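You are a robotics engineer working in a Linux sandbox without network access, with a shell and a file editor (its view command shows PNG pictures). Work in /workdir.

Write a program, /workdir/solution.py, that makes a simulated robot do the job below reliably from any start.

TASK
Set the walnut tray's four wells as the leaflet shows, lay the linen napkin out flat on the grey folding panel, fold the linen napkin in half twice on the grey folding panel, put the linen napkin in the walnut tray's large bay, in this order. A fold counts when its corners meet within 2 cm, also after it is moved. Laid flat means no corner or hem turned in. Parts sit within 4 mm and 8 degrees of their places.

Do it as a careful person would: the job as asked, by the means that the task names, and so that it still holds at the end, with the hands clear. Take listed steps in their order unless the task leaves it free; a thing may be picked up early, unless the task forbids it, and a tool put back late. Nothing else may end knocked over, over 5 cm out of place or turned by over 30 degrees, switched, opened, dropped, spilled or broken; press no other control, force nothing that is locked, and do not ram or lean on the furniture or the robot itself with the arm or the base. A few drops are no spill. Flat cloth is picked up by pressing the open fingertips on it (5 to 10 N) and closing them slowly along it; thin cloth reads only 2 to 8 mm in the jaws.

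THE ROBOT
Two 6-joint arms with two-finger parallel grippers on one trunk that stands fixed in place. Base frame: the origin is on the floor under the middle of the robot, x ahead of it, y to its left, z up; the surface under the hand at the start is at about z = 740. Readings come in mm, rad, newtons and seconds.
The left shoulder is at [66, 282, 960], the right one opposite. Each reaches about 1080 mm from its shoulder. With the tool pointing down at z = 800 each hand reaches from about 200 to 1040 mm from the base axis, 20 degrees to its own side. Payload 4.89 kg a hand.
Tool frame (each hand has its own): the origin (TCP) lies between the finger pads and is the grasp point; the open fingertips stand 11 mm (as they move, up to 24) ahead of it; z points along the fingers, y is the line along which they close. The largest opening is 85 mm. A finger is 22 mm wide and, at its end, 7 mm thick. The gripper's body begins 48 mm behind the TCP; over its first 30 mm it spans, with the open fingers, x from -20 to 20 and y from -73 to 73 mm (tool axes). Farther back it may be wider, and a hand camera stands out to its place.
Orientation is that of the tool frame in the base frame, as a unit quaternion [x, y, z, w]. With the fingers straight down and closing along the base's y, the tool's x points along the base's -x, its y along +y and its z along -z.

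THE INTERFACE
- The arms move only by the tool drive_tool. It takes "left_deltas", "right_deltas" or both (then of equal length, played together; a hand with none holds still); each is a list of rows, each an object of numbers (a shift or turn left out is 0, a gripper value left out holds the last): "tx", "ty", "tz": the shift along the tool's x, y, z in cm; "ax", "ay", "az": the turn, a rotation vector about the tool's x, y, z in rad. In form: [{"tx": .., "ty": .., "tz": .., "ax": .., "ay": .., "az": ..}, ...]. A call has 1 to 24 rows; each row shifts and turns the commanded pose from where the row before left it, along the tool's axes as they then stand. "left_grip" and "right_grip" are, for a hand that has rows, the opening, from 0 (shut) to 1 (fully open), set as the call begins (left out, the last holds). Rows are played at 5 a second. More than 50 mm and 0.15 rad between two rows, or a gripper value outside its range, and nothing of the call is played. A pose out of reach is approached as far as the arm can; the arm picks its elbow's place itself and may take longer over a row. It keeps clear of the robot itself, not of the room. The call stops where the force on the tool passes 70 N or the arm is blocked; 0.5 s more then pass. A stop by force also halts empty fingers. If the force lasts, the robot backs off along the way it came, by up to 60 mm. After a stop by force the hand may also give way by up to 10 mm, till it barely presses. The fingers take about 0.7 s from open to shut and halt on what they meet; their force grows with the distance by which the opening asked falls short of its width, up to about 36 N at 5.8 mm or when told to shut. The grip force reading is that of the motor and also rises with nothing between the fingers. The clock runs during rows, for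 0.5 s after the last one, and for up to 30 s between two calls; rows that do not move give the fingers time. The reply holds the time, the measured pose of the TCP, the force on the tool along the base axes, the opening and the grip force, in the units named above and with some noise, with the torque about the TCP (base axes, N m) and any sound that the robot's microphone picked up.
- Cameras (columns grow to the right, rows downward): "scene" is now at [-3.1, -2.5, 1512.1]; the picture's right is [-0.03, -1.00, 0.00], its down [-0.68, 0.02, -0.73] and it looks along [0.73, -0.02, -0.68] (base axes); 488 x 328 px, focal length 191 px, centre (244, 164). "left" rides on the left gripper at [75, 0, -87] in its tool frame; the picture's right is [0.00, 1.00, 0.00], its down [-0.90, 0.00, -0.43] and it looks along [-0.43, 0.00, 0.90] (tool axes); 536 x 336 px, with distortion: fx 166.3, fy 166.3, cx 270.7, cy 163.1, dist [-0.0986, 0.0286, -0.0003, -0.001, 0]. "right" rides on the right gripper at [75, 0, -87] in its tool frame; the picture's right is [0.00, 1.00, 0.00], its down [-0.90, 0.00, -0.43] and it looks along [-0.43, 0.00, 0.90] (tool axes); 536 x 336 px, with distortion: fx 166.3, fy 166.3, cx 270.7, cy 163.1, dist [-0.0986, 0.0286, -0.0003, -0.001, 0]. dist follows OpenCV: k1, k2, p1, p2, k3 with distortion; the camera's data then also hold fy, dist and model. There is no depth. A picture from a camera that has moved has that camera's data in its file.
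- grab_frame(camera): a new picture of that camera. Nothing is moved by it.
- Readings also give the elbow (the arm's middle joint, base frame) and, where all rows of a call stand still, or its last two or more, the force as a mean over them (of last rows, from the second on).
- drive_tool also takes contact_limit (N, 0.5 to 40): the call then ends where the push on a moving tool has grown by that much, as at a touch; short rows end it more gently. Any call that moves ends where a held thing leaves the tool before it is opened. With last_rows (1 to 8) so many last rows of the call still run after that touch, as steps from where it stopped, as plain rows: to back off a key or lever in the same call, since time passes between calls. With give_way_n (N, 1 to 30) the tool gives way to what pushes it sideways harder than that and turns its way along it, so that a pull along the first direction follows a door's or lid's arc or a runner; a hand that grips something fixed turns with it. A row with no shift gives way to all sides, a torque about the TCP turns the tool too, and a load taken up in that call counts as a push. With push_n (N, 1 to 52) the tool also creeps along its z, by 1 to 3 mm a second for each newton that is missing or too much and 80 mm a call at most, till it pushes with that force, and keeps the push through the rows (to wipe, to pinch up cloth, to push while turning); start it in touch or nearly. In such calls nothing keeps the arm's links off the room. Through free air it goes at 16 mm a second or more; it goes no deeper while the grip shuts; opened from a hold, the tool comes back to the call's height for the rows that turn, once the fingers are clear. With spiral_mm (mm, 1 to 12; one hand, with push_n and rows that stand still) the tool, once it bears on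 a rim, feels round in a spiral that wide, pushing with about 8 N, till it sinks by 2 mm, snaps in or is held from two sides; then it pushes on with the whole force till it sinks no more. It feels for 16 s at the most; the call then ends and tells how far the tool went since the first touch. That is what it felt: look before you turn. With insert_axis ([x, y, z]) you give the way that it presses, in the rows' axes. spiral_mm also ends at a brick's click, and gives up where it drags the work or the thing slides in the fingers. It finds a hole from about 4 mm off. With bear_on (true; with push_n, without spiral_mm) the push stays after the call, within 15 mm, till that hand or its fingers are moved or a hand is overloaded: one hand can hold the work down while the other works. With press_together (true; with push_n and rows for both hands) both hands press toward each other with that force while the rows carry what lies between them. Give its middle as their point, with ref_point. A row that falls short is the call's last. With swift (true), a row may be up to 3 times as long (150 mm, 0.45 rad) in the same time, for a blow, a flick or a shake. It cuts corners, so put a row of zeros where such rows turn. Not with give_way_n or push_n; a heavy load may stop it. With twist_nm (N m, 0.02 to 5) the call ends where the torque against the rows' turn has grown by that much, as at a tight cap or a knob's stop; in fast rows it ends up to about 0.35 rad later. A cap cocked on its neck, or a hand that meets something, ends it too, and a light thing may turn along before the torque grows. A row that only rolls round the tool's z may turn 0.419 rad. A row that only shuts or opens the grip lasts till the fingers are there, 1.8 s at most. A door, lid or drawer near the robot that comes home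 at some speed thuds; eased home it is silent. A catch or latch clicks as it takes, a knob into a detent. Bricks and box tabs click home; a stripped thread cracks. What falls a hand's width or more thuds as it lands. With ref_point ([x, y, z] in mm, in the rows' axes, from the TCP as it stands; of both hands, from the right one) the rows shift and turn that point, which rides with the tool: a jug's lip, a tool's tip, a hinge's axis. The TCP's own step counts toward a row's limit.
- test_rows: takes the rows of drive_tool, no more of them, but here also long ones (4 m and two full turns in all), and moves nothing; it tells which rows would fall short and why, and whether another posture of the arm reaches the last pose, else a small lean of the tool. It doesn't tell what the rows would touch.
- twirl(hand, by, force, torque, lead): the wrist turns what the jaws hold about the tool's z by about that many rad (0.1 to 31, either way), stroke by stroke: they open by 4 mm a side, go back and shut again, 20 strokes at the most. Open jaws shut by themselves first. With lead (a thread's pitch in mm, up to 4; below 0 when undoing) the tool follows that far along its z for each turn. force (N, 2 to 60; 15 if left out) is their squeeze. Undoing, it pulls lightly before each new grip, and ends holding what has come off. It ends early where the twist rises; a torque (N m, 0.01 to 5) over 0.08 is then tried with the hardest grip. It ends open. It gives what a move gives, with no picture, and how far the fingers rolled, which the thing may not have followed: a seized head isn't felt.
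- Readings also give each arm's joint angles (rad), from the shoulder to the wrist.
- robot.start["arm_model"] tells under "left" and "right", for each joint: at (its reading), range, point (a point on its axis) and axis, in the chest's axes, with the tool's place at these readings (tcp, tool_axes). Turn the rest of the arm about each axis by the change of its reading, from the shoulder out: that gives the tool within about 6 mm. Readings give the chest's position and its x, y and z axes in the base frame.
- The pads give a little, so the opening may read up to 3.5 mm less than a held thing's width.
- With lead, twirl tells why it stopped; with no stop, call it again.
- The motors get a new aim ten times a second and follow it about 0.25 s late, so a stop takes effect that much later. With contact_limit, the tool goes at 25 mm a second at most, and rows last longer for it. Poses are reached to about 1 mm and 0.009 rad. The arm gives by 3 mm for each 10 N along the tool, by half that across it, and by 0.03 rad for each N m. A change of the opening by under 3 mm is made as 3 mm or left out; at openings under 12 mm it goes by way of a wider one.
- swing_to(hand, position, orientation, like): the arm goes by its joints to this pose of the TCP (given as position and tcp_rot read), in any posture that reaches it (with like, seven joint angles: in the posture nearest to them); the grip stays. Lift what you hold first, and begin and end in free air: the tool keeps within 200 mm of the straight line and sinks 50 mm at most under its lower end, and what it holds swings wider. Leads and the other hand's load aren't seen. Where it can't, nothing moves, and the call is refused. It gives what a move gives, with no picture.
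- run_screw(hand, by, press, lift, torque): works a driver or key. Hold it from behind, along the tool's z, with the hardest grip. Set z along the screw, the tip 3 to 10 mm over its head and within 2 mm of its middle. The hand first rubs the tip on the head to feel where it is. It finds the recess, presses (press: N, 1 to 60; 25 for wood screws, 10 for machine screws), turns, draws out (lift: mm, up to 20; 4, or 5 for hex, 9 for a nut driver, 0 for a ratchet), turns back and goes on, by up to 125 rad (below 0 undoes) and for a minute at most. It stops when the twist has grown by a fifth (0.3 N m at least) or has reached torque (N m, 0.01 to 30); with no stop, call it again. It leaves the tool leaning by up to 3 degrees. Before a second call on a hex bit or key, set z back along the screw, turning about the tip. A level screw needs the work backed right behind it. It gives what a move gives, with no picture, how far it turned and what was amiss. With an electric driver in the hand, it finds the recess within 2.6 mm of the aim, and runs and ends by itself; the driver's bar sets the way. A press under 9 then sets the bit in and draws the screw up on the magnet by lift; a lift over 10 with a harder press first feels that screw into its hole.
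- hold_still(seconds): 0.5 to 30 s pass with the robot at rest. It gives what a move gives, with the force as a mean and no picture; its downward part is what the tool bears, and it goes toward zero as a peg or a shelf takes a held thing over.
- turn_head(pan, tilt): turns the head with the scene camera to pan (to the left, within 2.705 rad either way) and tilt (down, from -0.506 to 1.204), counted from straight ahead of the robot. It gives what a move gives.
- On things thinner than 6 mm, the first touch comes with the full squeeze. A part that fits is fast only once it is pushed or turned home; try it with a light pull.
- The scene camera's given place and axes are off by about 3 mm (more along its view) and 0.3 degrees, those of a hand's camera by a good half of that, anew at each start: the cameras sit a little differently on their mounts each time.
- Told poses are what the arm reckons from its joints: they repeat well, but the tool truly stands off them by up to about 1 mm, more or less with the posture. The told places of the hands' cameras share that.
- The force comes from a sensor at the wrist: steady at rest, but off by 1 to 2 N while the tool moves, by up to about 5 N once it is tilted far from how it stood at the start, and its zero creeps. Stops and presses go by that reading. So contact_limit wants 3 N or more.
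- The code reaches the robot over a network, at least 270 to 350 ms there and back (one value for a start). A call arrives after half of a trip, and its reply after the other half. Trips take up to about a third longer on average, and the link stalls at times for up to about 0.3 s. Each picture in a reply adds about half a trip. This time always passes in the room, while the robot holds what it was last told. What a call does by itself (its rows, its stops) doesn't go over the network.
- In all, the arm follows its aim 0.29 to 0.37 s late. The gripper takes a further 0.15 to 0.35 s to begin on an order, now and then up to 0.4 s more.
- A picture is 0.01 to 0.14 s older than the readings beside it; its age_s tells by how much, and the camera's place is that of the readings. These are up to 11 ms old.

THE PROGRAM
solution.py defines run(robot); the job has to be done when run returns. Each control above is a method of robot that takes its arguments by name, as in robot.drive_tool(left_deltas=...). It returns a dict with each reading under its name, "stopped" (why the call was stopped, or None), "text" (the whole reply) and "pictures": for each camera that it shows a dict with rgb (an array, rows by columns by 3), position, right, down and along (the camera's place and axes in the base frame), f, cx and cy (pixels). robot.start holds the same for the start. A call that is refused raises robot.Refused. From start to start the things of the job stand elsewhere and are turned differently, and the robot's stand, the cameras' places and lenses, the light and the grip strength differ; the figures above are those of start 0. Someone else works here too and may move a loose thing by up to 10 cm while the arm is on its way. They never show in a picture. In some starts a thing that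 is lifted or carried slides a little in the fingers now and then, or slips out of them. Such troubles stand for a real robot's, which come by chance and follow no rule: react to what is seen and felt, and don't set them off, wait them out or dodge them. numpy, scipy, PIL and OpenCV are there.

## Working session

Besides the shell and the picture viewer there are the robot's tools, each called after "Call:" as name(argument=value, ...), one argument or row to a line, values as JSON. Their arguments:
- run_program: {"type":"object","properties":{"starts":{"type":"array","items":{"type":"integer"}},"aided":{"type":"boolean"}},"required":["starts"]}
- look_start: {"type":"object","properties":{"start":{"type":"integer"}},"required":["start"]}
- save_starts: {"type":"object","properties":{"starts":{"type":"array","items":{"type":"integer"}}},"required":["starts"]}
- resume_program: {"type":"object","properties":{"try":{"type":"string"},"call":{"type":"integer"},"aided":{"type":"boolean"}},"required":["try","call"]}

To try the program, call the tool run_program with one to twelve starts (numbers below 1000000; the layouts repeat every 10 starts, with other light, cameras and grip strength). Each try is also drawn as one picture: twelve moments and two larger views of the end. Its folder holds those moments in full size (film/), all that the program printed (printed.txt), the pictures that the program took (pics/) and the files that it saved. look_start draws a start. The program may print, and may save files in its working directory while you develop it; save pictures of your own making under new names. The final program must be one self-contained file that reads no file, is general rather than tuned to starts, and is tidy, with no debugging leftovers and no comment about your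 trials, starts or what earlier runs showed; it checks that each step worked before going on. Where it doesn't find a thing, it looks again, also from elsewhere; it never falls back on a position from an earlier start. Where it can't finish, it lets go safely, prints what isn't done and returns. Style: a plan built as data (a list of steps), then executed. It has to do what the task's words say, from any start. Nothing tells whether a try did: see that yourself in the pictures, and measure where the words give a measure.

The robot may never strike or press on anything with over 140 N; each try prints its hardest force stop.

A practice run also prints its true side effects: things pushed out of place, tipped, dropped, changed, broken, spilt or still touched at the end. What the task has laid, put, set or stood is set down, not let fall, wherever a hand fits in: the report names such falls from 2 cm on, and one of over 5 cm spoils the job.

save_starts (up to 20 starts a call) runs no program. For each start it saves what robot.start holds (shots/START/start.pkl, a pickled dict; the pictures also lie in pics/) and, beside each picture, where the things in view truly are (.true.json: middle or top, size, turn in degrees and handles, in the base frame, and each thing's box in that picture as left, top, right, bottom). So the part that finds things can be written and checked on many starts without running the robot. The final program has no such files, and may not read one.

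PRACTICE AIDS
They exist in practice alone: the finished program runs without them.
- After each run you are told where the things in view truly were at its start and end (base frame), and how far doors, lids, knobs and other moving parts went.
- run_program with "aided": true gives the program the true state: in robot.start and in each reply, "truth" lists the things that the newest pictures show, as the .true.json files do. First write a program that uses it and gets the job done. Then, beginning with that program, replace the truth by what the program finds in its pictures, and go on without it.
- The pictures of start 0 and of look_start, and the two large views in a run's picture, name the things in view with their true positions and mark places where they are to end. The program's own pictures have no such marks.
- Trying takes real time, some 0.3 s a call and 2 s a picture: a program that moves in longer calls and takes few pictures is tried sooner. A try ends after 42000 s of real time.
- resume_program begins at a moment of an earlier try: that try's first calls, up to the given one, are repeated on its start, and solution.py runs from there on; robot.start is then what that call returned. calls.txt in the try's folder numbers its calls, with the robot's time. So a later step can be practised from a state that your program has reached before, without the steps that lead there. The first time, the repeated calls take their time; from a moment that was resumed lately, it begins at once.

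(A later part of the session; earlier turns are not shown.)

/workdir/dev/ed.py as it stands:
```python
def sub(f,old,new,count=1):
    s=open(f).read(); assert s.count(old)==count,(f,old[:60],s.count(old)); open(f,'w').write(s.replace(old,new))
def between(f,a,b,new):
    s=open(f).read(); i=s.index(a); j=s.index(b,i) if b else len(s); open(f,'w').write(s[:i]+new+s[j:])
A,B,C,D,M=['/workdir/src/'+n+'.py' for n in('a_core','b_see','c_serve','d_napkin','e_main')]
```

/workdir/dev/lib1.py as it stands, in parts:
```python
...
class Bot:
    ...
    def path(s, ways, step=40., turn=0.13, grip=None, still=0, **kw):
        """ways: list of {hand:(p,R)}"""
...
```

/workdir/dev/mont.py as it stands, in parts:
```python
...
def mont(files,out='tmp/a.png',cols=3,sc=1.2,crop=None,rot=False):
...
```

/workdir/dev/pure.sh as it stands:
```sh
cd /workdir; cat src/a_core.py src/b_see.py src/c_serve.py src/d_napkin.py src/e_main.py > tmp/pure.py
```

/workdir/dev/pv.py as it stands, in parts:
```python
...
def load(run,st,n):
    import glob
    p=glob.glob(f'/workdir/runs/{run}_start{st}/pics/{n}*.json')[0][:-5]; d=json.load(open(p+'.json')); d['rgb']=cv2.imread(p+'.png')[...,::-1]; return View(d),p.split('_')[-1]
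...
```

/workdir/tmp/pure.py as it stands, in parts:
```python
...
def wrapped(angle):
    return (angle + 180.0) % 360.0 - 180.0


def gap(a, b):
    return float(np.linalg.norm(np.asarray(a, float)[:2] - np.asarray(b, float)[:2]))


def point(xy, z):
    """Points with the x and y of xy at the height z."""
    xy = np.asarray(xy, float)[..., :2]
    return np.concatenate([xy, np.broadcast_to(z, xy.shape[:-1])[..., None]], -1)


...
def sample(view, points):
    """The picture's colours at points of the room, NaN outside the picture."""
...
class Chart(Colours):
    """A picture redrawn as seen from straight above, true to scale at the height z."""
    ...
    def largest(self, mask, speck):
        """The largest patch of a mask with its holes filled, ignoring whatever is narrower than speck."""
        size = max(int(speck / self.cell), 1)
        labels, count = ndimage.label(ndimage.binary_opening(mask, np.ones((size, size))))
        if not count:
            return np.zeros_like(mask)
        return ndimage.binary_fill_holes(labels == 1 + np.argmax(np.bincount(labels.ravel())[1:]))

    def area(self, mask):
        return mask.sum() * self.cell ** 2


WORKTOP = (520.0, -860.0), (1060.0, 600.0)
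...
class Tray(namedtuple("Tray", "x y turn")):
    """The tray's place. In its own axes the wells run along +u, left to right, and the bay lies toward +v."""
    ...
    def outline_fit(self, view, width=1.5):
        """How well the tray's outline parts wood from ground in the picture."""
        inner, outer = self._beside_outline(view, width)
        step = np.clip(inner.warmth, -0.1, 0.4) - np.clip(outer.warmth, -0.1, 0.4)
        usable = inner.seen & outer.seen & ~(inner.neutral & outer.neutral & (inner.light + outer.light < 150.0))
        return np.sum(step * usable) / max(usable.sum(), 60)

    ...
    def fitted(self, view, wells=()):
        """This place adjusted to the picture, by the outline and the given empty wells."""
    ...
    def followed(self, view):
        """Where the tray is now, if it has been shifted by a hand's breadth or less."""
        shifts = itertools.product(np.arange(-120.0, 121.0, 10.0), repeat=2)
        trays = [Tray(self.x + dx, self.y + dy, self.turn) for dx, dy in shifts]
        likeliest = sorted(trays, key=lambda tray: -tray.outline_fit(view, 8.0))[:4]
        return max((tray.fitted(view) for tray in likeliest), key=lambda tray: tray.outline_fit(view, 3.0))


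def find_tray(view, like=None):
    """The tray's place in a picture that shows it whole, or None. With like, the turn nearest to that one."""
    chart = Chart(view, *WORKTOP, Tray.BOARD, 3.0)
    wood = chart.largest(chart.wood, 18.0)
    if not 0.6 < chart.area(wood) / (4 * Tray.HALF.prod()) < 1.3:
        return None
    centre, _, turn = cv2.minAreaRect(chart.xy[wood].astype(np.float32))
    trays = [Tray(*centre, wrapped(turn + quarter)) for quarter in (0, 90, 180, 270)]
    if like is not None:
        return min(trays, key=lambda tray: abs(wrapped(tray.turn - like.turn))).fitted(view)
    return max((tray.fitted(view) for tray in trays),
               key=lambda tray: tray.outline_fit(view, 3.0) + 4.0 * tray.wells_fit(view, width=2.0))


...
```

Call:
run_program(
  starts=[720,721,722,723,724,725,726,727,728,729,730,731],
  aided=false,
)

```text
start 720: the program ran to its end; ended at 739 s after 380 calls; force stops 0; side effects: none; picture: runs/048_start720/film.png
truly, at the start (base frame, mm): walnut tray middle [814.0, -429.0, 748.0], turned 92.0 degrees; espresso tumbler middle [742.0, 311.0, 773.0], turned -92.0 degrees; mousse glass middle [641.0, 291.0, 771.0], turned -137.0 degrees; fluted cake middle [738.0, 148.0, 765.0], turned -48.0 degrees; pistachio macaron middle [805.0, 165.0, 756.0], turned -179.0 degrees; raspberry macaron middle [764.0, 431.0, 751.0], turned -95.0 degrees; linen napkin middle [1008.0, 349.0, 749.0], its own corners [[986.0, 214.0, 741.0], [872.0, 244.0, 742.0], [1000.0, 499.0, 777.0], [1082.0, 463.0, 741.0]], 45% lying open; grey folding panel top [830.0, -100.0, 740.0], turned 0.0 degrees; walnut tray's large bay top [776.0, -431.0, 747.0], turned 92.0 degrees; slate platter middle [730.0, 215.0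, 742.0], turned -90.0 degrees
truly, at the end (base frame, mm): walnut tray middle [814.0, -429.0, 748.0], turned 92.0 degrees; espresso tumbler middle [935.0, -519.0, 775.0], turned -92.0 degrees; mousse glass middle [933.0, -454.0, 773.0], turned -139.0 degrees; fluted cake middle [930.0, -393.0, 767.0], turned -49.0 degrees; pistachio macaron middle [928.0, -332.0, 758.0], turned -179.0 degrees; raspberry macaron middle [929.0, -331.0, 781.0], turned -96.0 degrees; linen napkin middle [760.0, -435.0, 750.0], its own corners [[685.0, -515.0, 751.0], [690.0, -508.0, 755.0], [690.0, -507.0, 755.0], [689.0, -516.0, 749.0]], 26% lying open; grey folding panel top [830.0, -100.0, 740.0], turned 0.0 degrees; walnut tray's large bay top [776.0, -431.0, 747.0], turned 92.0 degrees; slate platter middle [730.0, 215.0, 742.0], turned -90.0 degrees
All steps are done.

start 721: the program ran to its end; ended at 710 s after 357 calls; force stops 0; side effects: none; picture: runs/048_start721/film.png
truly, at the start (base frame, mm): walnut tray middle [846.0, -443.0, 748.0], turned -48.0 degrees; espresso tumbler middle [787.0, 299.0, 768.0], turned -165.0 degrees; mousse glass middle [602.0, 34.0, 769.0], turned 90.0 degrees; fluted cake middle [635.0, 100.0, 765.0], turned -130.0 degrees; pistachio macaron middle [720.0, 43.0, 756.0], turned -65.0 degrees; raspberry macaron middle [702.0, 174.0, 756.0], turned -157.0 degrees; linen napkin middle [991.0, 209.0, 748.0], its own corners [[961.0, 67.0, 741.0], [845.0, 124.0, 742.0], [969.0, 378.0, 741.0], [1105.0, 307.0, 741.0]], 48% lying open; grey folding panel top [830.0, -200.0, 740.0], turned 0.0 degrees; walnut tray's large bay top [874.0, -417.0, 747.0], turned -48.0 degrees; slate platter middle [718.0, 116.0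, 742.0], turned -94.0 degrees
truly, at the end (base frame, mm): walnut tray middle [846.0, -445.0, 748.0], turned -47.0 degrees; espresso tumbler middle [697.0, -456.0, 775.0], turned -159.0 degrees; mousse glass middle [740.0, -504.0, 773.0], turned 91.0 degrees; fluted cake middle [782.0, -549.0, 767.0], turned -129.0 degrees; pistachio macaron middle [824.0, -594.0, 758.0], turned -64.0 degrees; raspberry macaron middle [823.0, -593.0, 781.0], turned -157.0 degrees; linen napkin middle [879.0, -420.0, 750.0], its own corners [[876.0, -528.0, 755.0], [875.0, -521.0, 754.0], [873.0, -520.0, 754.0], [882.0, -526.0, 749.0]], 26% lying open; grey folding panel top [830.0, -200.0, 740.0], turned 0.0 degrees; walnut tray's large bay top [874.0, -419.0, 747.0], turned -47.0 degrees; slate platter middle [730.0, 124.0, 742.0], turned -100.0 degrees
All steps are done.

start 722: the program ran to its end; ended at 639 s after 313 calls; force stops 0; side effects: none; picture: runs/048_start722/film.png
truly, at the start (base frame, mm): walnut tray middle [864.0, -445.0, 748.0], turned 147.0 degrees; espresso tumbler middle [759.0, 170.0, 773.0], turned -72.0 degrees; mousse glass middle [687.0, 55.0, 771.0], turned -111.0 degrees; fluted cake middle [657.0, 146.0, 765.0], turned 28.0 degrees; pistachio macaron middle [782.0, 32.0, 756.0], turned -172.0 degrees; raspberry macaron middle [762.0, 287.0, 751.0], turned -29.0 degrees; linen napkin middle [960.0, 204.0, 749.0], its own corners [[986.0, 64.0, 741.0], [855.0, 73.0, 743.0], [875.0, 351.0, 741.0], [1062.0, 333.0, 741.0]], 47% lying open; grey folding panel top [830.0, -200.0, 740.0], turned 0.0 degrees; walnut tray's large bay top [844.0, -476.0, 747.0], turned 147.0 degrees; slate platter middle [717.0, 128.0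, 742.0], turned -89.0 degrees
truly, at the end (base frame, mm): walnut tray middle [862.0, -446.0, 748.0], turned 146.0 degrees; espresso tumbler middle [1005.0, -401.0, 775.0], turned -73.0 degrees; mousse glass middle [952.0, -365.0, 773.0], turned -112.0 degrees; fluted cake middle [901.0, -330.0, 767.0], turned 27.0 degrees; pistachio macaron middle [852.0, -297.0, 758.0], turned -172.0 degrees; raspberry macaron middle [850.0, -298.0, 781.0], turned -31.0 degrees; linen napkin middle [836.0, -498.0, 750.0], its own corners [[858.0, -600.0, 761.0], [856.0, -598.0, 760.0], [852.0, -596.0, 758.0], [861.0, -591.0, 747.0]], 26% lying open; grey folding panel top [830.0, -200.0, 740.0], turned 0.0 degrees; walnut tray's large bay top [841.0, -477.0, 747.0], turned 146.0 degrees; slate platter middle [732.0, 129.0, 742.0], turned -89.0 degrees
Stopped: the tray is nowhere seen. Not done: put the tray back; look over the wells once more

start 723: the program ran to its end; ended at 759 s after 379 calls; force stops 0; side effects: none; picture: runs/048_start723/film.png
truly, at the start (base frame, mm): walnut tray middle [772.0, -373.0, 748.0], turned -165.0 degrees; espresso tumbler middle [630.0, 159.0, 773.0], turned -65.0 degrees; mousse glass middle [868.0, 385.0, 766.0], turned -80.0 degrees; fluted cake middle [795.0, 299.0, 765.0], turned -19.0 degrees; pistachio macaron middle [800.0, 197.0, 756.0], turned 2.0 degrees; raspberry macaron middle [770.0, 423.0, 751.0], turned -126.0 degrees; linen napkin middle [999.0, 253.0, 750.0], its own corners [[973.0, 112.0, 741.0], [855.0, 163.0, 742.0], [1002.0, 404.0, 778.0], [1095.0, 357.0, 741.0]], 44% lying open; grey folding panel top [830.0, -100.0, 740.0], turned 0.0 degrees; walnut tray's large bay top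 [782.0, -410.0, 747.0], turned -165.0 degrees; slate platter middle [715.0, 230.0, 742.0], turned -90.0 degrees
truly, at the end (base frame, mm): walnut tray middle [772.0, -413.0, 748.0], turned -165.0 degrees; espresso tumbler middle [831.0, -274.0, 775.0], turned -63.0 degrees; mousse glass middle [769.0, -292.0, 773.0], turned -81.0 degrees; fluted cake middle [709.0, -307.0, 767.0], turned -19.0 degrees; pistachio macaron middle [651.0, -323.0, 758.0], turned 2.0 degrees; raspberry macaron middle [651.0, -323.0, 781.0], turned -126.0 degrees; linen napkin middle [780.0, -459.0, 750.0], its own corners [[729.0, -553.0, 753.0], [734.0, -551.0, 755.0], [731.0, -547.0, 754.0], [734.0, -556.0, 749.0]], 26% lying open; grey folding panel top [830.0, -100.0, 740.0], turned 0.0 degrees; walnut tray's large bay top [782.0, -449.0, 747.0], turned -165.0 degrees; slate platter middle [715.0, 230.0, 742.0], turned -90.0 degrees
All steps are done.

start 724: the program ran to its end; ended at 685 s after 347 calls; force stops 0; side effects: none; picture: runs/048_start724/film.png
truly, at the start (base frame, mm): walnut tray middle [831.0, -428.0, 748.0], turned 103.0 degrees; espresso tumbler middle [789.0, 310.0, 773.0], turned 23.0 degrees; mousse glass middle [645.0, 137.0, 771.0], turned 39.0 degrees; fluted cake middle [797.0, 220.0, 765.0], turned 148.0 degrees; pistachio macaron middle [643.0, 223.0, 756.0], turned 111.0 degrees; raspberry macaron middle [724.0, 409.0, 751.0], turned 125.0 degrees; linen napkin middle [983.0, 324.0, 749.0], its own corners [[999.0, 182.0, 741.0], [868.0, 201.0, 742.0], [905.0, 474.0, 741.0], [1053.0, 450.0, 741.0]], 48% lying open; grey folding panel top [830.0, -100.0, 740.0], turned 0.0 degrees; walnut tray's large bay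 top [794.0, -437.0, 747.0], turned 103.0 degrees; slate platter middle [716.0, 220.0, 742.0], turned -95.0 degrees
truly, at the end (base frame, mm): walnut tray middle [831.0, -428.0, 748.0], turned 103.0 degrees; espresso tumbler middle [966.0, -495.0, 775.0], turned 23.0 degrees; mousse glass middle [952.0, -431.0, 773.0], turned 39.0 degrees; fluted cake middle [939.0, -373.0, 767.0], turned 148.0 degrees; pistachio macaron middle [926.0, -313.0, 758.0], turned 112.0 degrees; raspberry macaron middle [926.0, -312.0, 781.0], turned 125.0 degrees; linen napkin middle [782.0, -446.0, 750.0], its own corners [[722.0, -535.0, 754.0], [723.0, -529.0, 755.0], [725.0, -527.0, 755.0], [727.0, -536.0, 749.0]], 26% lying open; grey folding panel top [830.0, -100.0, 740.0], turned 0.0 degrees; walnut tray's large bay top [794.0, -437.0, 747.0], turned 103.0 degrees; slate platter middle [726.0, 227.0, 742.0], turned -99.0 degrees
All steps are done.

start 725: the program ran to its end; ended at 799 s after 403 calls; force stops 0; side effects: none; picture: runs/048_start725/film.png
truly, at the start (base frame, mm): walnut tray middle [811.0, -616.0, 748.0], turned 164.0 degrees; espresso tumbler middle [720.0, 334.0, 768.0], turned 173.0 degrees; mousse glass middle [609.0, -87.0, 766.0], turned 150.0 degrees; fluted cake middle [707.0, 234.0, 764.0], turned -36.0 degrees; pistachio macaron middle [858.0, 271.0, 751.0], turned -173.0 degrees; raspberry macaron middle [648.0, 72.0, 756.0], turned 34.0 degrees; linen napkin middle [978.0, 216.0, 748.0], its own corners [[1019.0, 77.0, 741.0], [892.0, 69.0, 742.0], [875.0, 354.0, 741.0], [1034.0, 354.0, 741.0]], 49% lying open; grey folding panel top [830.0, -200.0, 740.0], turned 0.0 degrees; walnut tray's large bay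 top [800.0, -653.0, 747.0], turned 164.0 degrees; slate platter middle [717.0, 121.0, 742.0], turned -89.0 degrees
truly, at the end (base frame, mm): walnut tray middle [811.0, -616.0, 748.0], turned 164.0 degrees; espresso tumbler middle [931.0, -529.0, 775.0], turned 174.0 degrees; mousse glass middle [869.0, -510.0, 773.0], turned 150.0 degrees; fluted cake middle [811.0, -493.0, 767.0], turned -73.0 degrees; pistachio macaron middle [750.0, -476.0, 758.0], turned -174.0 degrees; raspberry macaron middle [752.0, -477.0, 781.0], turned 34.0 degrees; linen napkin middle [790.0, -661.0, 750.0], its own corners [[696.0, -715.0, 756.0], [701.0, -712.0, 756.0], [703.0, -710.0, 755.0], [701.0, -719.0, 750.0]], 26% lying open; grey folding panel top [830.0, -200.0, 740.0], turned 0.0 degrees; walnut tray's large bay top [800.0, -653.0, 747.0], turned 164.0 degrees; slate platter middle [732.0, 121.0, 742.0], turned -89.0 degrees
All steps are done.

start 726: the program ran to its end; ended at 637 s after 312 calls; force stops 0; side effects: none; picture: runs/048_start726/film.png
truly, at the start (base frame, mm): walnut tray middle [848.0, -434.0, 748.0], turned -95.0 degrees; espresso tumbler middle [689.0, 170.0, 773.0], turned -63.0 degrees; mousse glass middle [649.0, 73.0, 771.0], turned -56.0 degrees; fluted cake middle [645.0, 261.0, 760.0], turned 33.0 degrees; pistachio macaron middle [768.0, 23.0, 756.0], turned 18.0 degrees; raspberry macaron middle [715.0, 279.0, 751.0], turned 82.0 degrees; linen napkin middle [1011.0, 180.0, 751.0], its own corners [[1025.0, 38.0, 741.0], [896.0, 54.0, 742.0], [937.0, 335.0, 741.0], [1088.0, 306.0, 742.0]], 47% lying open; grey folding panel top [830.0, -200.0, 740.0], turned 0.0 degrees; walnut tray's large bay top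 [886.0, -438.0, 747.0], turned -95.0 degrees; slate platter middle [723.0, 110.0, 742.0], turned -89.0 degrees
truly, at the end (base frame, mm): walnut tray middle [847.0, -475.0, 748.0], turned -95.0 degrees; espresso tumbler middle [738.0, -373.0, 775.0], turned -63.0 degrees; mousse glass middle [733.0, -436.0, 773.0], turned -56.0 degrees; fluted cake middle [728.0, -496.0, 767.0], turned 32.0 degrees; pistachio macaron middle [722.0, -558.0, 758.0], turned 18.0 degrees; raspberry macaron middle [723.0, -557.0, 781.0], turned 81.0 degrees; linen napkin middle [888.0, -485.0, 750.0], its own corners [[806.0, -553.0, 753.0], [809.0, -552.0, 757.0], [811.0, -548.0, 758.0], [807.0, -556.0, 749.0]], 26% lying open; grey folding panel top [830.0, -200.0, 740.0], turned 0.0 degrees; walnut tray's large bay top [885.0, -478.0, 747.0], turned -95.0 degrees; slate platter middle [738.0, 110.0, 742.0], turned -89.0 degrees
All steps are done.

start 727: the program ran to its end; ended at 810 s after 420 calls; force stops 0; side effects: none; picture: runs/048_start727/film.png
truly, at the start (base frame, mm): walnut tray middle [810.0, -435.0, 748.0], turned -41.0 degrees; espresso tumbler middle [857.0, 275.0, 768.0], turned -41.0 degrees; mousse glass middle [633.0, 32.0, 769.0], turned 148.0 degrees; fluted cake middle [757.0, 32.0, 765.0], turned 88.0 degrees; pistachio macaron middle [604.0, 108.0, 754.0], turned -10.0 degrees; raspberry macaron middle [753.0, 128.0, 756.0], turned 7.0 degrees; linen napkin middle [999.0, 136.0, 748.0], its own corners [[973.0, 1.0, 741.0], [862.0, 36.0, 742.0], [950.0, 297.0, 741.0], [1085.0, 242.0, 741.0]], 48% lying open; grey folding panel top [830.0, -200.0, 740.0], turned 0.0 degrees; walnut tray's large bay top [835.0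, -406.0, 747.0], turned -41.0 degrees; slate platter middle [716.0, 140.0, 742.0], turned -94.0 degrees
truly, at the end (base frame, mm): walnut tray middle [812.0, -436.0, 748.0], turned -40.0 degrees; espresso tumbler middle [665.0, -467.0, 775.0], turned -45.0 degrees; mousse glass middle [714.0, -508.0, 773.0], turned 151.0 degrees; fluted cake middle [762.0, -548.0, 767.0], turned 99.0 degrees; pistachio macaron middle [807.0, -586.0, 758.0], turned -8.0 degrees; raspberry macaron middle [806.0, -586.0, 781.0], turned 9.0 degrees; linen napkin middle [840.0, -409.0, 750.0], its own corners [[848.0, -517.0, 748.0], [851.0, -513.0, 755.0], [845.0, -510.0, 753.0], [854.0, -515.0, 748.0]], 26% lying open; grey folding panel top [830.0, -200.0, 740.0], turned 0.0 degrees; walnut tray's large bay top [837.0, -407.0, 747.0], turned -40.0 degrees; slate platter middle [716.0, 140.0, 742.0], turned -94.0 degrees
All steps are done.

start 728: the program ran to its end; ended at 745 s after 374 calls; force stops 0; side effects: none; picture: runs/048_start728/film.png
truly, at the start (base frame, mm): walnut tray middle [816.0, -458.0, 748.0], turned 109.0 degrees; espresso tumbler middle [789.0, 337.0, 773.0], turned -90.0 degrees; mousse glass middle [599.0, 54.0, 766.0], turned 38.0 degrees; fluted cake middle [695.0, 462.0, 760.0], turned 17.0 degrees; pistachio macaron middle [692.0, 348.0, 756.0], turned -86.0 degrees; raspberry macaron middle [627.0, 279.0, 755.0], turned 132.0 degrees; linen napkin middle [982.0, 348.0, 749.0], its own corners [[939.0, 210.0, 741.0], [831.0, 276.0, 741.0], [968.0, 517.0, 741.0], [1094.0, 436.0, 741.0]], 48% lying open; grey folding panel top [830.0, -50.0, 740.0], turned 0.0 degrees; walnut tray's large bay top [780.0, -470.0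, 747.0], turned 109.0 degrees; slate platter middle [730.0, 272.0, 742.0], turned -90.0 degrees
truly, at the end (base frame, mm): walnut tray middle [816.0, -458.0, 748.0], turned 109.0 degrees; espresso tumbler middle [957.0, -509.0, 775.0], turned -90.0 degrees; mousse glass middle [937.0, -447.0, 773.0], turned 43.0 degrees; fluted cake middle [917.0, -391.0, 767.0], turned 16.0 degrees; pistachio macaron middle [899.0, -332.0, 758.0], turned -83.0 degrees; raspberry macaron middle [898.0, -333.0, 781.0], turned 132.0 degrees; linen napkin middle [767.0, -481.0, 750.0], its own corners [[717.0, -576.0, 753.0], [720.0, -570.0, 755.0], [720.0, -570.0, 756.0], [719.0, -576.0, 750.0]], 26% lying open; grey folding panel top [830.0, -50.0, 740.0], turned 0.0 degrees; walnut tray's large bay top [780.0, -470.0, 747.0], turned 109.0 degrees; slate platter middle [728.0, 268.0, 742.0], turned -87.0 degrees
All steps are done.

start 729: the program ran to its end; ended at 685 s after 348 calls; force stops 0; side effects: none; picture: runs/048_start729/film.png
truly, at the start (base frame, mm): walnut tray middle [842.0, -484.0, 748.0], turned 113.0 degrees; espresso tumbler middle [660.0, 376.0, 772.0], turned 55.0 degrees; mousse glass middle [790.0, 420.0, 766.0], turned -88.0 degrees; fluted cake middle [619.0, 277.0, 764.0], turned -73.0 degrees; pistachio macaron middle [748.0, 249.0, 756.0], turned -48.0 degrees; raspberry macaron middle [638.0, 191.0, 756.0], turned 59.0 degrees; linen napkin middle [1016.0, 359.0, 750.0], its own corners [[1024.0, 215.0, 741.0], [899.0, 247.0, 741.0], [954.0, 509.0, 768.0], [1092.0, 484.0, 741.0]], 43% lying open; grey folding panel top [830.0, -50.0, 740.0], turned 0.0 degrees; walnut tray's large bay top [807.0, -499.0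, 747.0], turned 113.0 degrees; slate platter middle [728.0, 264.0, 742.0], turned -92.0 degrees
truly, at the end (base frame, mm): walnut tray middle [842.0, -484.0, 748.0], turned 113.0 degrees; espresso tumbler middle [986.0, -524.0, 775.0], turned 52.0 degrees; mousse glass middle [961.0, -465.0, 773.0], turned -89.0 degrees; fluted cake middle [938.0, -408.0, 767.0], turned -75.0 degrees; pistachio macaron middle [914.0, -351.0, 758.0], turned -48.0 degrees; raspberry macaron middle [915.0, -353.0, 781.0], turned 59.0 degrees; linen napkin middle [795.0, -507.0, 750.0], its own corners [[754.0, -605.0, 755.0], [755.0, -602.0, 756.0], [755.0, -601.0, 756.0], [762.0, -606.0, 750.0]], 26% lying open; grey folding panel top [830.0, -50.0, 740.0], turned 0.0 degrees; walnut tray's large bay top [807.0, -499.0, 747.0], turned 113.0 degrees; slate platter middle [739.0, 272.0, 742.0], turned -97.0 degrees
All steps are done.

start 730: the program ran to its end; ended at 734 s after 372 calls; force stops 0; side effects: none; picture: runs/048_start730/film.png
truly, at the start (base frame, mm): walnut tray middle [814.0, -429.0, 748.0], turned 92.0 degrees; espresso tumbler middle [742.0, 311.0, 773.0], turned -92.0 degrees; mousse glass middle [641.0, 291.0, 771.0], turned -137.0 degrees; fluted cake middle [738.0, 148.0, 765.0], turned -48.0 degrees; pistachio macaron middle [805.0, 165.0, 756.0], turned -179.0 degrees; raspberry macaron middle [764.0, 431.0, 751.0], turned -95.0 degrees; linen napkin middle [1008.0, 349.0, 749.0], its own corners [[986.0, 214.0, 741.0], [872.0, 244.0, 742.0], [1000.0, 499.0, 777.0], [1082.0, 463.0, 741.0]], 45% lying open; grey folding panel top [830.0, -100.0, 740.0], turned 0.0 degrees; walnut tray's large bay top [776.0, -431.0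, 747.0], turned 92.0 degrees; slate platter middle [730.0, 215.0, 742.0], turned -90.0 degrees
truly, at the end (base frame, mm): walnut tray middle [814.0, -429.0, 748.0], turned 92.0 degrees; espresso tumbler middle [934.0, -517.0, 775.0], turned -92.0 degrees; mousse glass middle [932.0, -453.0, 773.0], turned -137.0 degrees; fluted cake middle [930.0, -394.0, 767.0], turned -49.0 degrees; pistachio macaron middle [928.0, -333.0, 758.0], turned -179.0 degrees; raspberry macaron middle [928.0, -332.0, 781.0], turned -96.0 degrees; linen napkin middle [758.0, -434.0, 750.0], its own corners [[685.0, -514.0, 750.0], [689.0, -509.0, 755.0], [687.0, -504.0, 753.0], [690.0, -516.0, 748.0]], 26% lying open; grey folding panel top [830.0, -100.0, 740.0], turned 0.0 degrees; walnut tray's large bay top [776.0, -431.0, 747.0], turned 92.0 degrees; slate platter middle [731.0, 215.0, 742.0], turned -91.0 degrees
All steps are done.

start 731: the program ran to its end; ended at 708 s after 339 calls; force stops 0; side effects: none; picture: runs/048_start731/film.png
truly, at the start (base frame, mm): walnut tray middle [846.0, -443.0, 748.0], turned -48.0 degrees; espresso tumbler middle [787.0, 299.0, 768.0], turned -165.0 degrees; mousse glass middle [602.0, 34.0, 769.0], turned 90.0 degrees; fluted cake middle [635.0, 100.0, 765.0], turned -130.0 degrees; pistachio macaron middle [720.0, 43.0, 756.0], turned -65.0 degrees; raspberry macaron middle [702.0, 174.0, 756.0], turned -157.0 degrees; linen napkin middle [991.0, 209.0, 748.0], its own corners [[961.0, 67.0, 741.0], [845.0, 124.0, 742.0], [969.0, 378.0, 741.0], [1105.0, 307.0, 741.0]], 48% lying open; grey folding panel top [830.0, -200.0, 740.0], turned 0.0 degrees; walnut tray's large bay top [874.0, -417.0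, 747.0], turned -48.0 degrees; slate platter middle [718.0, 116.0, 742.0], turned -94.0 degrees
truly, at the end (base frame, mm): walnut tray middle [847.0, -444.0, 748.0], turned -47.0 degrees; espresso tumbler middle [697.0, -454.0, 775.0], turned -164.0 degrees; mousse glass middle [741.0, -504.0, 773.0], turned 92.0 degrees; fluted cake middle [783.0, -548.0, 767.0], turned -129.0 degrees; pistachio macaron middle [823.0, -592.0, 758.0], turned -65.0 degrees; raspberry macaron middle [823.0, -591.0, 781.0], turned -156.0 degrees; linen napkin middle [880.0, -419.0, 750.0], its own corners [[877.0, -526.0, 756.0], [877.0, -521.0, 754.0], [875.0, -520.0, 754.0], [884.0, -525.0, 749.0]], 26% lying open; grey folding panel top [830.0, -200.0, 740.0], turned 0.0 degrees; walnut tray's large bay top [875.0, -419.0, 747.0], turned -47.0 degrees; slate platter middle [729.0, 124.0, 742.0], turned -99.0 degrees
All steps are done.
```

```bash
cd /workdir; ls runs/048_start722/pics | grep png | tail -7; cat > dev/t61.py <<'EOF'
import sys,glob,os; sys.path[:0]=['/workdir/tmp','/workdir/dev']
from pv import *
ns=sorted(os.path.basename(p)[:3] for p in glob.glob('/workdir/runs/048_start722/pics/*.png'))[-4:]
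ims=[]
for n in ns:
    v,_=load('048','722',n); ch=Chart(v,*WORKTOP,Tray.BOARD,3.0); w=ch.largest(ch.wood,18.)
    T=Tray(862,-446,146); t=find_tray(v,T)
    print(n,v.origin,ch.area(w)/(4*Tray.HALF.prod()),t,t and t.outline_fit(v,3.),T.outline_fit(v,3.))
    im=np.nan_to_num(sample(v,point(ch.xy,Tray.BOARD))).clip(0,255).astype(np.uint8)[...,::-1]
    m=np.stack([ch.wood*255,w*255,ch.linen*255],-1).astype(np.uint8)
    ims+= [np.ascontiguousarray(np.vstack([im[::-1,250:20:-1],m[::-1,250:20:-1]]))]
mont(ims,'/workdir/tmp/a.png',4,1.7)
EOF
python3 dev/t61.py
```

```text
337_right.png
344_right.png
347_right.png
354_right.png
356_right.png
358_right.png
360_right.png
354 [ 749.5 -441.2 1135.7] 0.49789468344155846 None None 0.2708809819053765
356 [ 698.7 -150.7 1134.5] 0.450296773538961 None None 0.2977253267134743
358 [ 697.3 -651.  1134.4] 0.3882026176948052 None None 0.2597400686128543
360 [ 805.2 -353.4 1136.3] 0.5137606534090909 None None 0.2772945785522461
```

View /workdir/tmp/a.png

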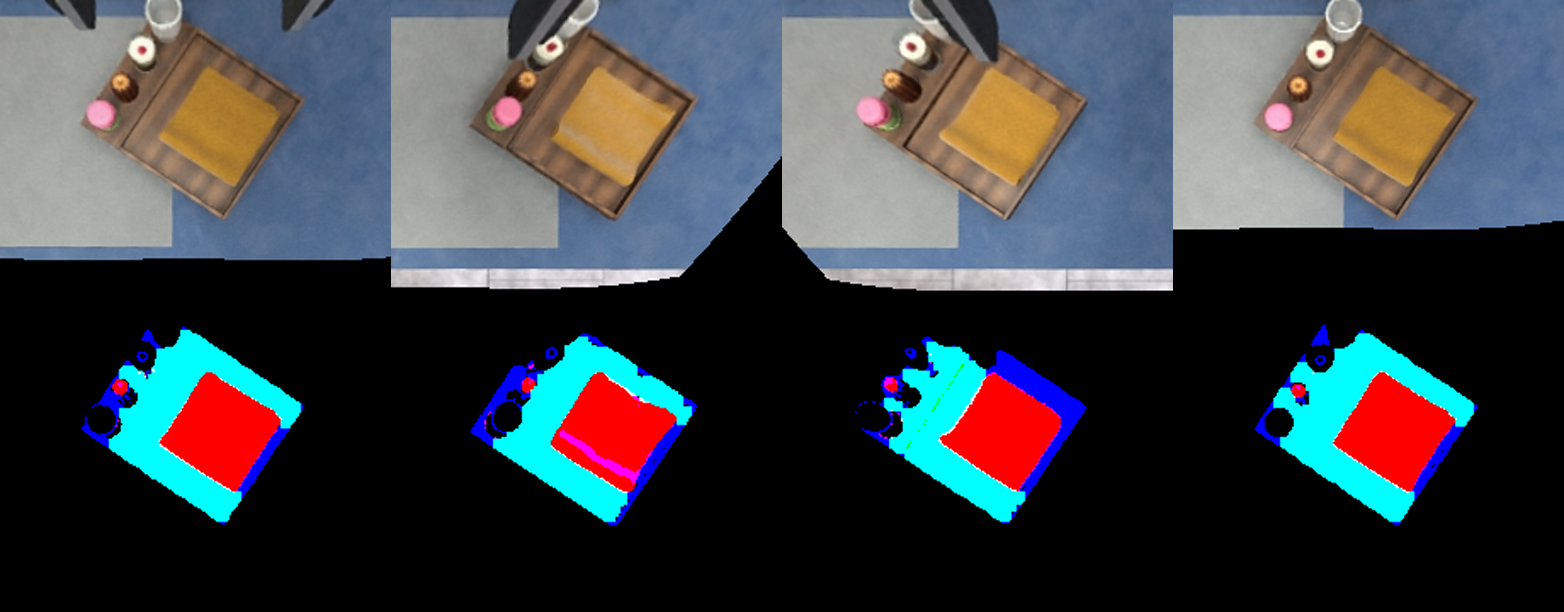

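```bash
cd /workdir && cp tmp/pure.py tmp/pure_old.py && python3 - <<'EOF'
import sys; sys.path.insert(0,'dev')
from ed import *
sub(B,'''    if not 0.6 < chart.area(wood) / (4 * Tray.HALF.prod()) < 1.3:
        return None
    centre, _, turn = cv2.minAreaRect(chart.xy[wood].astype(np.float32))
''','''    if not wood.any():
        return None
    centre, size, turn = cv2.minAreaRect(chart.xy[wood].astype(np.float32))
    if not 0.6 < np.prod(size) / np.prod(2 * Tray.HALF) < 1.3:
        return None
''')
sub(B,'''abs(wrapped(tray.turn - like.turn))).fitted(view)''','''abs(wrapped(tray.turn - like.turn))).followed(view)''')
EOF
bash dev/pure.sh; cat > dev/t62.py <<'EOF'
import sys,glob,os,json,time; sys.path[:0]=['/workdir/tmp','/workdir/dev']
from pv import *; import pure_old
from multiprocessing import Pool
YAW=[92,-48,147,-165,103,164,-95,-41,109,113]
def one(d):
    run,st=os.path.basename(d).split('_start'); out=[]
    for p in sorted(glob.glob(d+'/pics/*_right.json')):
        j=json.load(open(p))
        if abs(j['position'][2]-1135)>6: continue
        n=os.path.basename(p)[:3]
        if n=='000': continue
        v,_=load(run,st,n+'_right'); like=Tray(0,0,YAW[int(st)%10]) if int(n)>40 else None
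        t0=time.time(); a=find_tray(v,like); dt=time.time()-t0; b=pure_old.find_tray(v,like)
        same=a and b and gap(a,b)<1.0 and abs(wrapped(a.turn-b.turn))<.5
        out.append((st,n,bool(same),a and np.round(a,1).tolist(),a and round(a.outline_fit(v,3.),2),b and np.round(b,1).tolist(),round(dt,2)))
    return out
if __name__=='__main__':
    R=sum(Pool(8).map(one,sorted(glob.glob('/workdir/runs/04[38]_start*'))),[])
    print(len(R),sum(r[2] for r in R),max(r[-1] for r in R),min(r[4] or 0 for r in R))
    for r in R:
        if not r[2]: print(r)
EOF
python3 dev/t62.py
```

```text
86 70 2.18 0.03
('710', '450', False, [809.9, -426.1, 91.9], np.float64(0.28), None, 2.08)
('712', '324', False, [864.9, -532.3, 146.7], np.float64(0.23), None, 2.18)
('712', '341', False, [864.2, -441.4, 146.3], np.float64(0.23), None, 2.1)
('715', '371', False, [799.7, -638.6, 130.1], np.float64(0.04), None, 1.83)
('718', '380', False, [779.1, -427.9, 136.5], np.float64(0.04), None, 1.92)
('720', '412', False, [815.7, -426.0, 91.8], np.float64(0.22), None, 2.08)
('721', '377', False, [844.1, -552.8, -88.2], np.float64(0.03), None, 1.82)
('722', '337', False, [863.4, -536.6, -213.4], np.float64(0.26), None, 1.97)
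('722', '354', False, [860.9, -445.5, 146.2], np.float64(0.28), None, 1.91)
('722', '356', False, [863.6, -446.4, 146.2], np.float64(0.28), None, 2.08)
('722', '358', False, [862.1, -446.1, 146.1], np.float64(0.26), None, 1.35)
('722', '360', False, [861.1, -444.9, 146.1], np.float64(0.29), None, 1.15)
('725', '437', False, [811.3, -614.8, 164.4], np.float64(0.2), [809.8, -612.4, 163.6], 1.97)
('727', '443', False, [743.2, -669.3, -5.2], np.float64(0.06), None, 1.69)
('728', '407', False, [936.3, -425.7, 60.7], np.float64(0.04), None, 1.91)
('731', '358', False, [900.1, -526.7, -7.0], np.float64(0.03), None, 0.42)
```

```bash
cd /workdir && cp tmp/pure.py solution.py && python3 dev/names.py; python3 -c "import solution" && mkdir -p tmp/src_049 && cp src/*.py tmp/src_049/
```

```text
unused ['run'] ['run']
table missing set()
rig missing set()
long []
```

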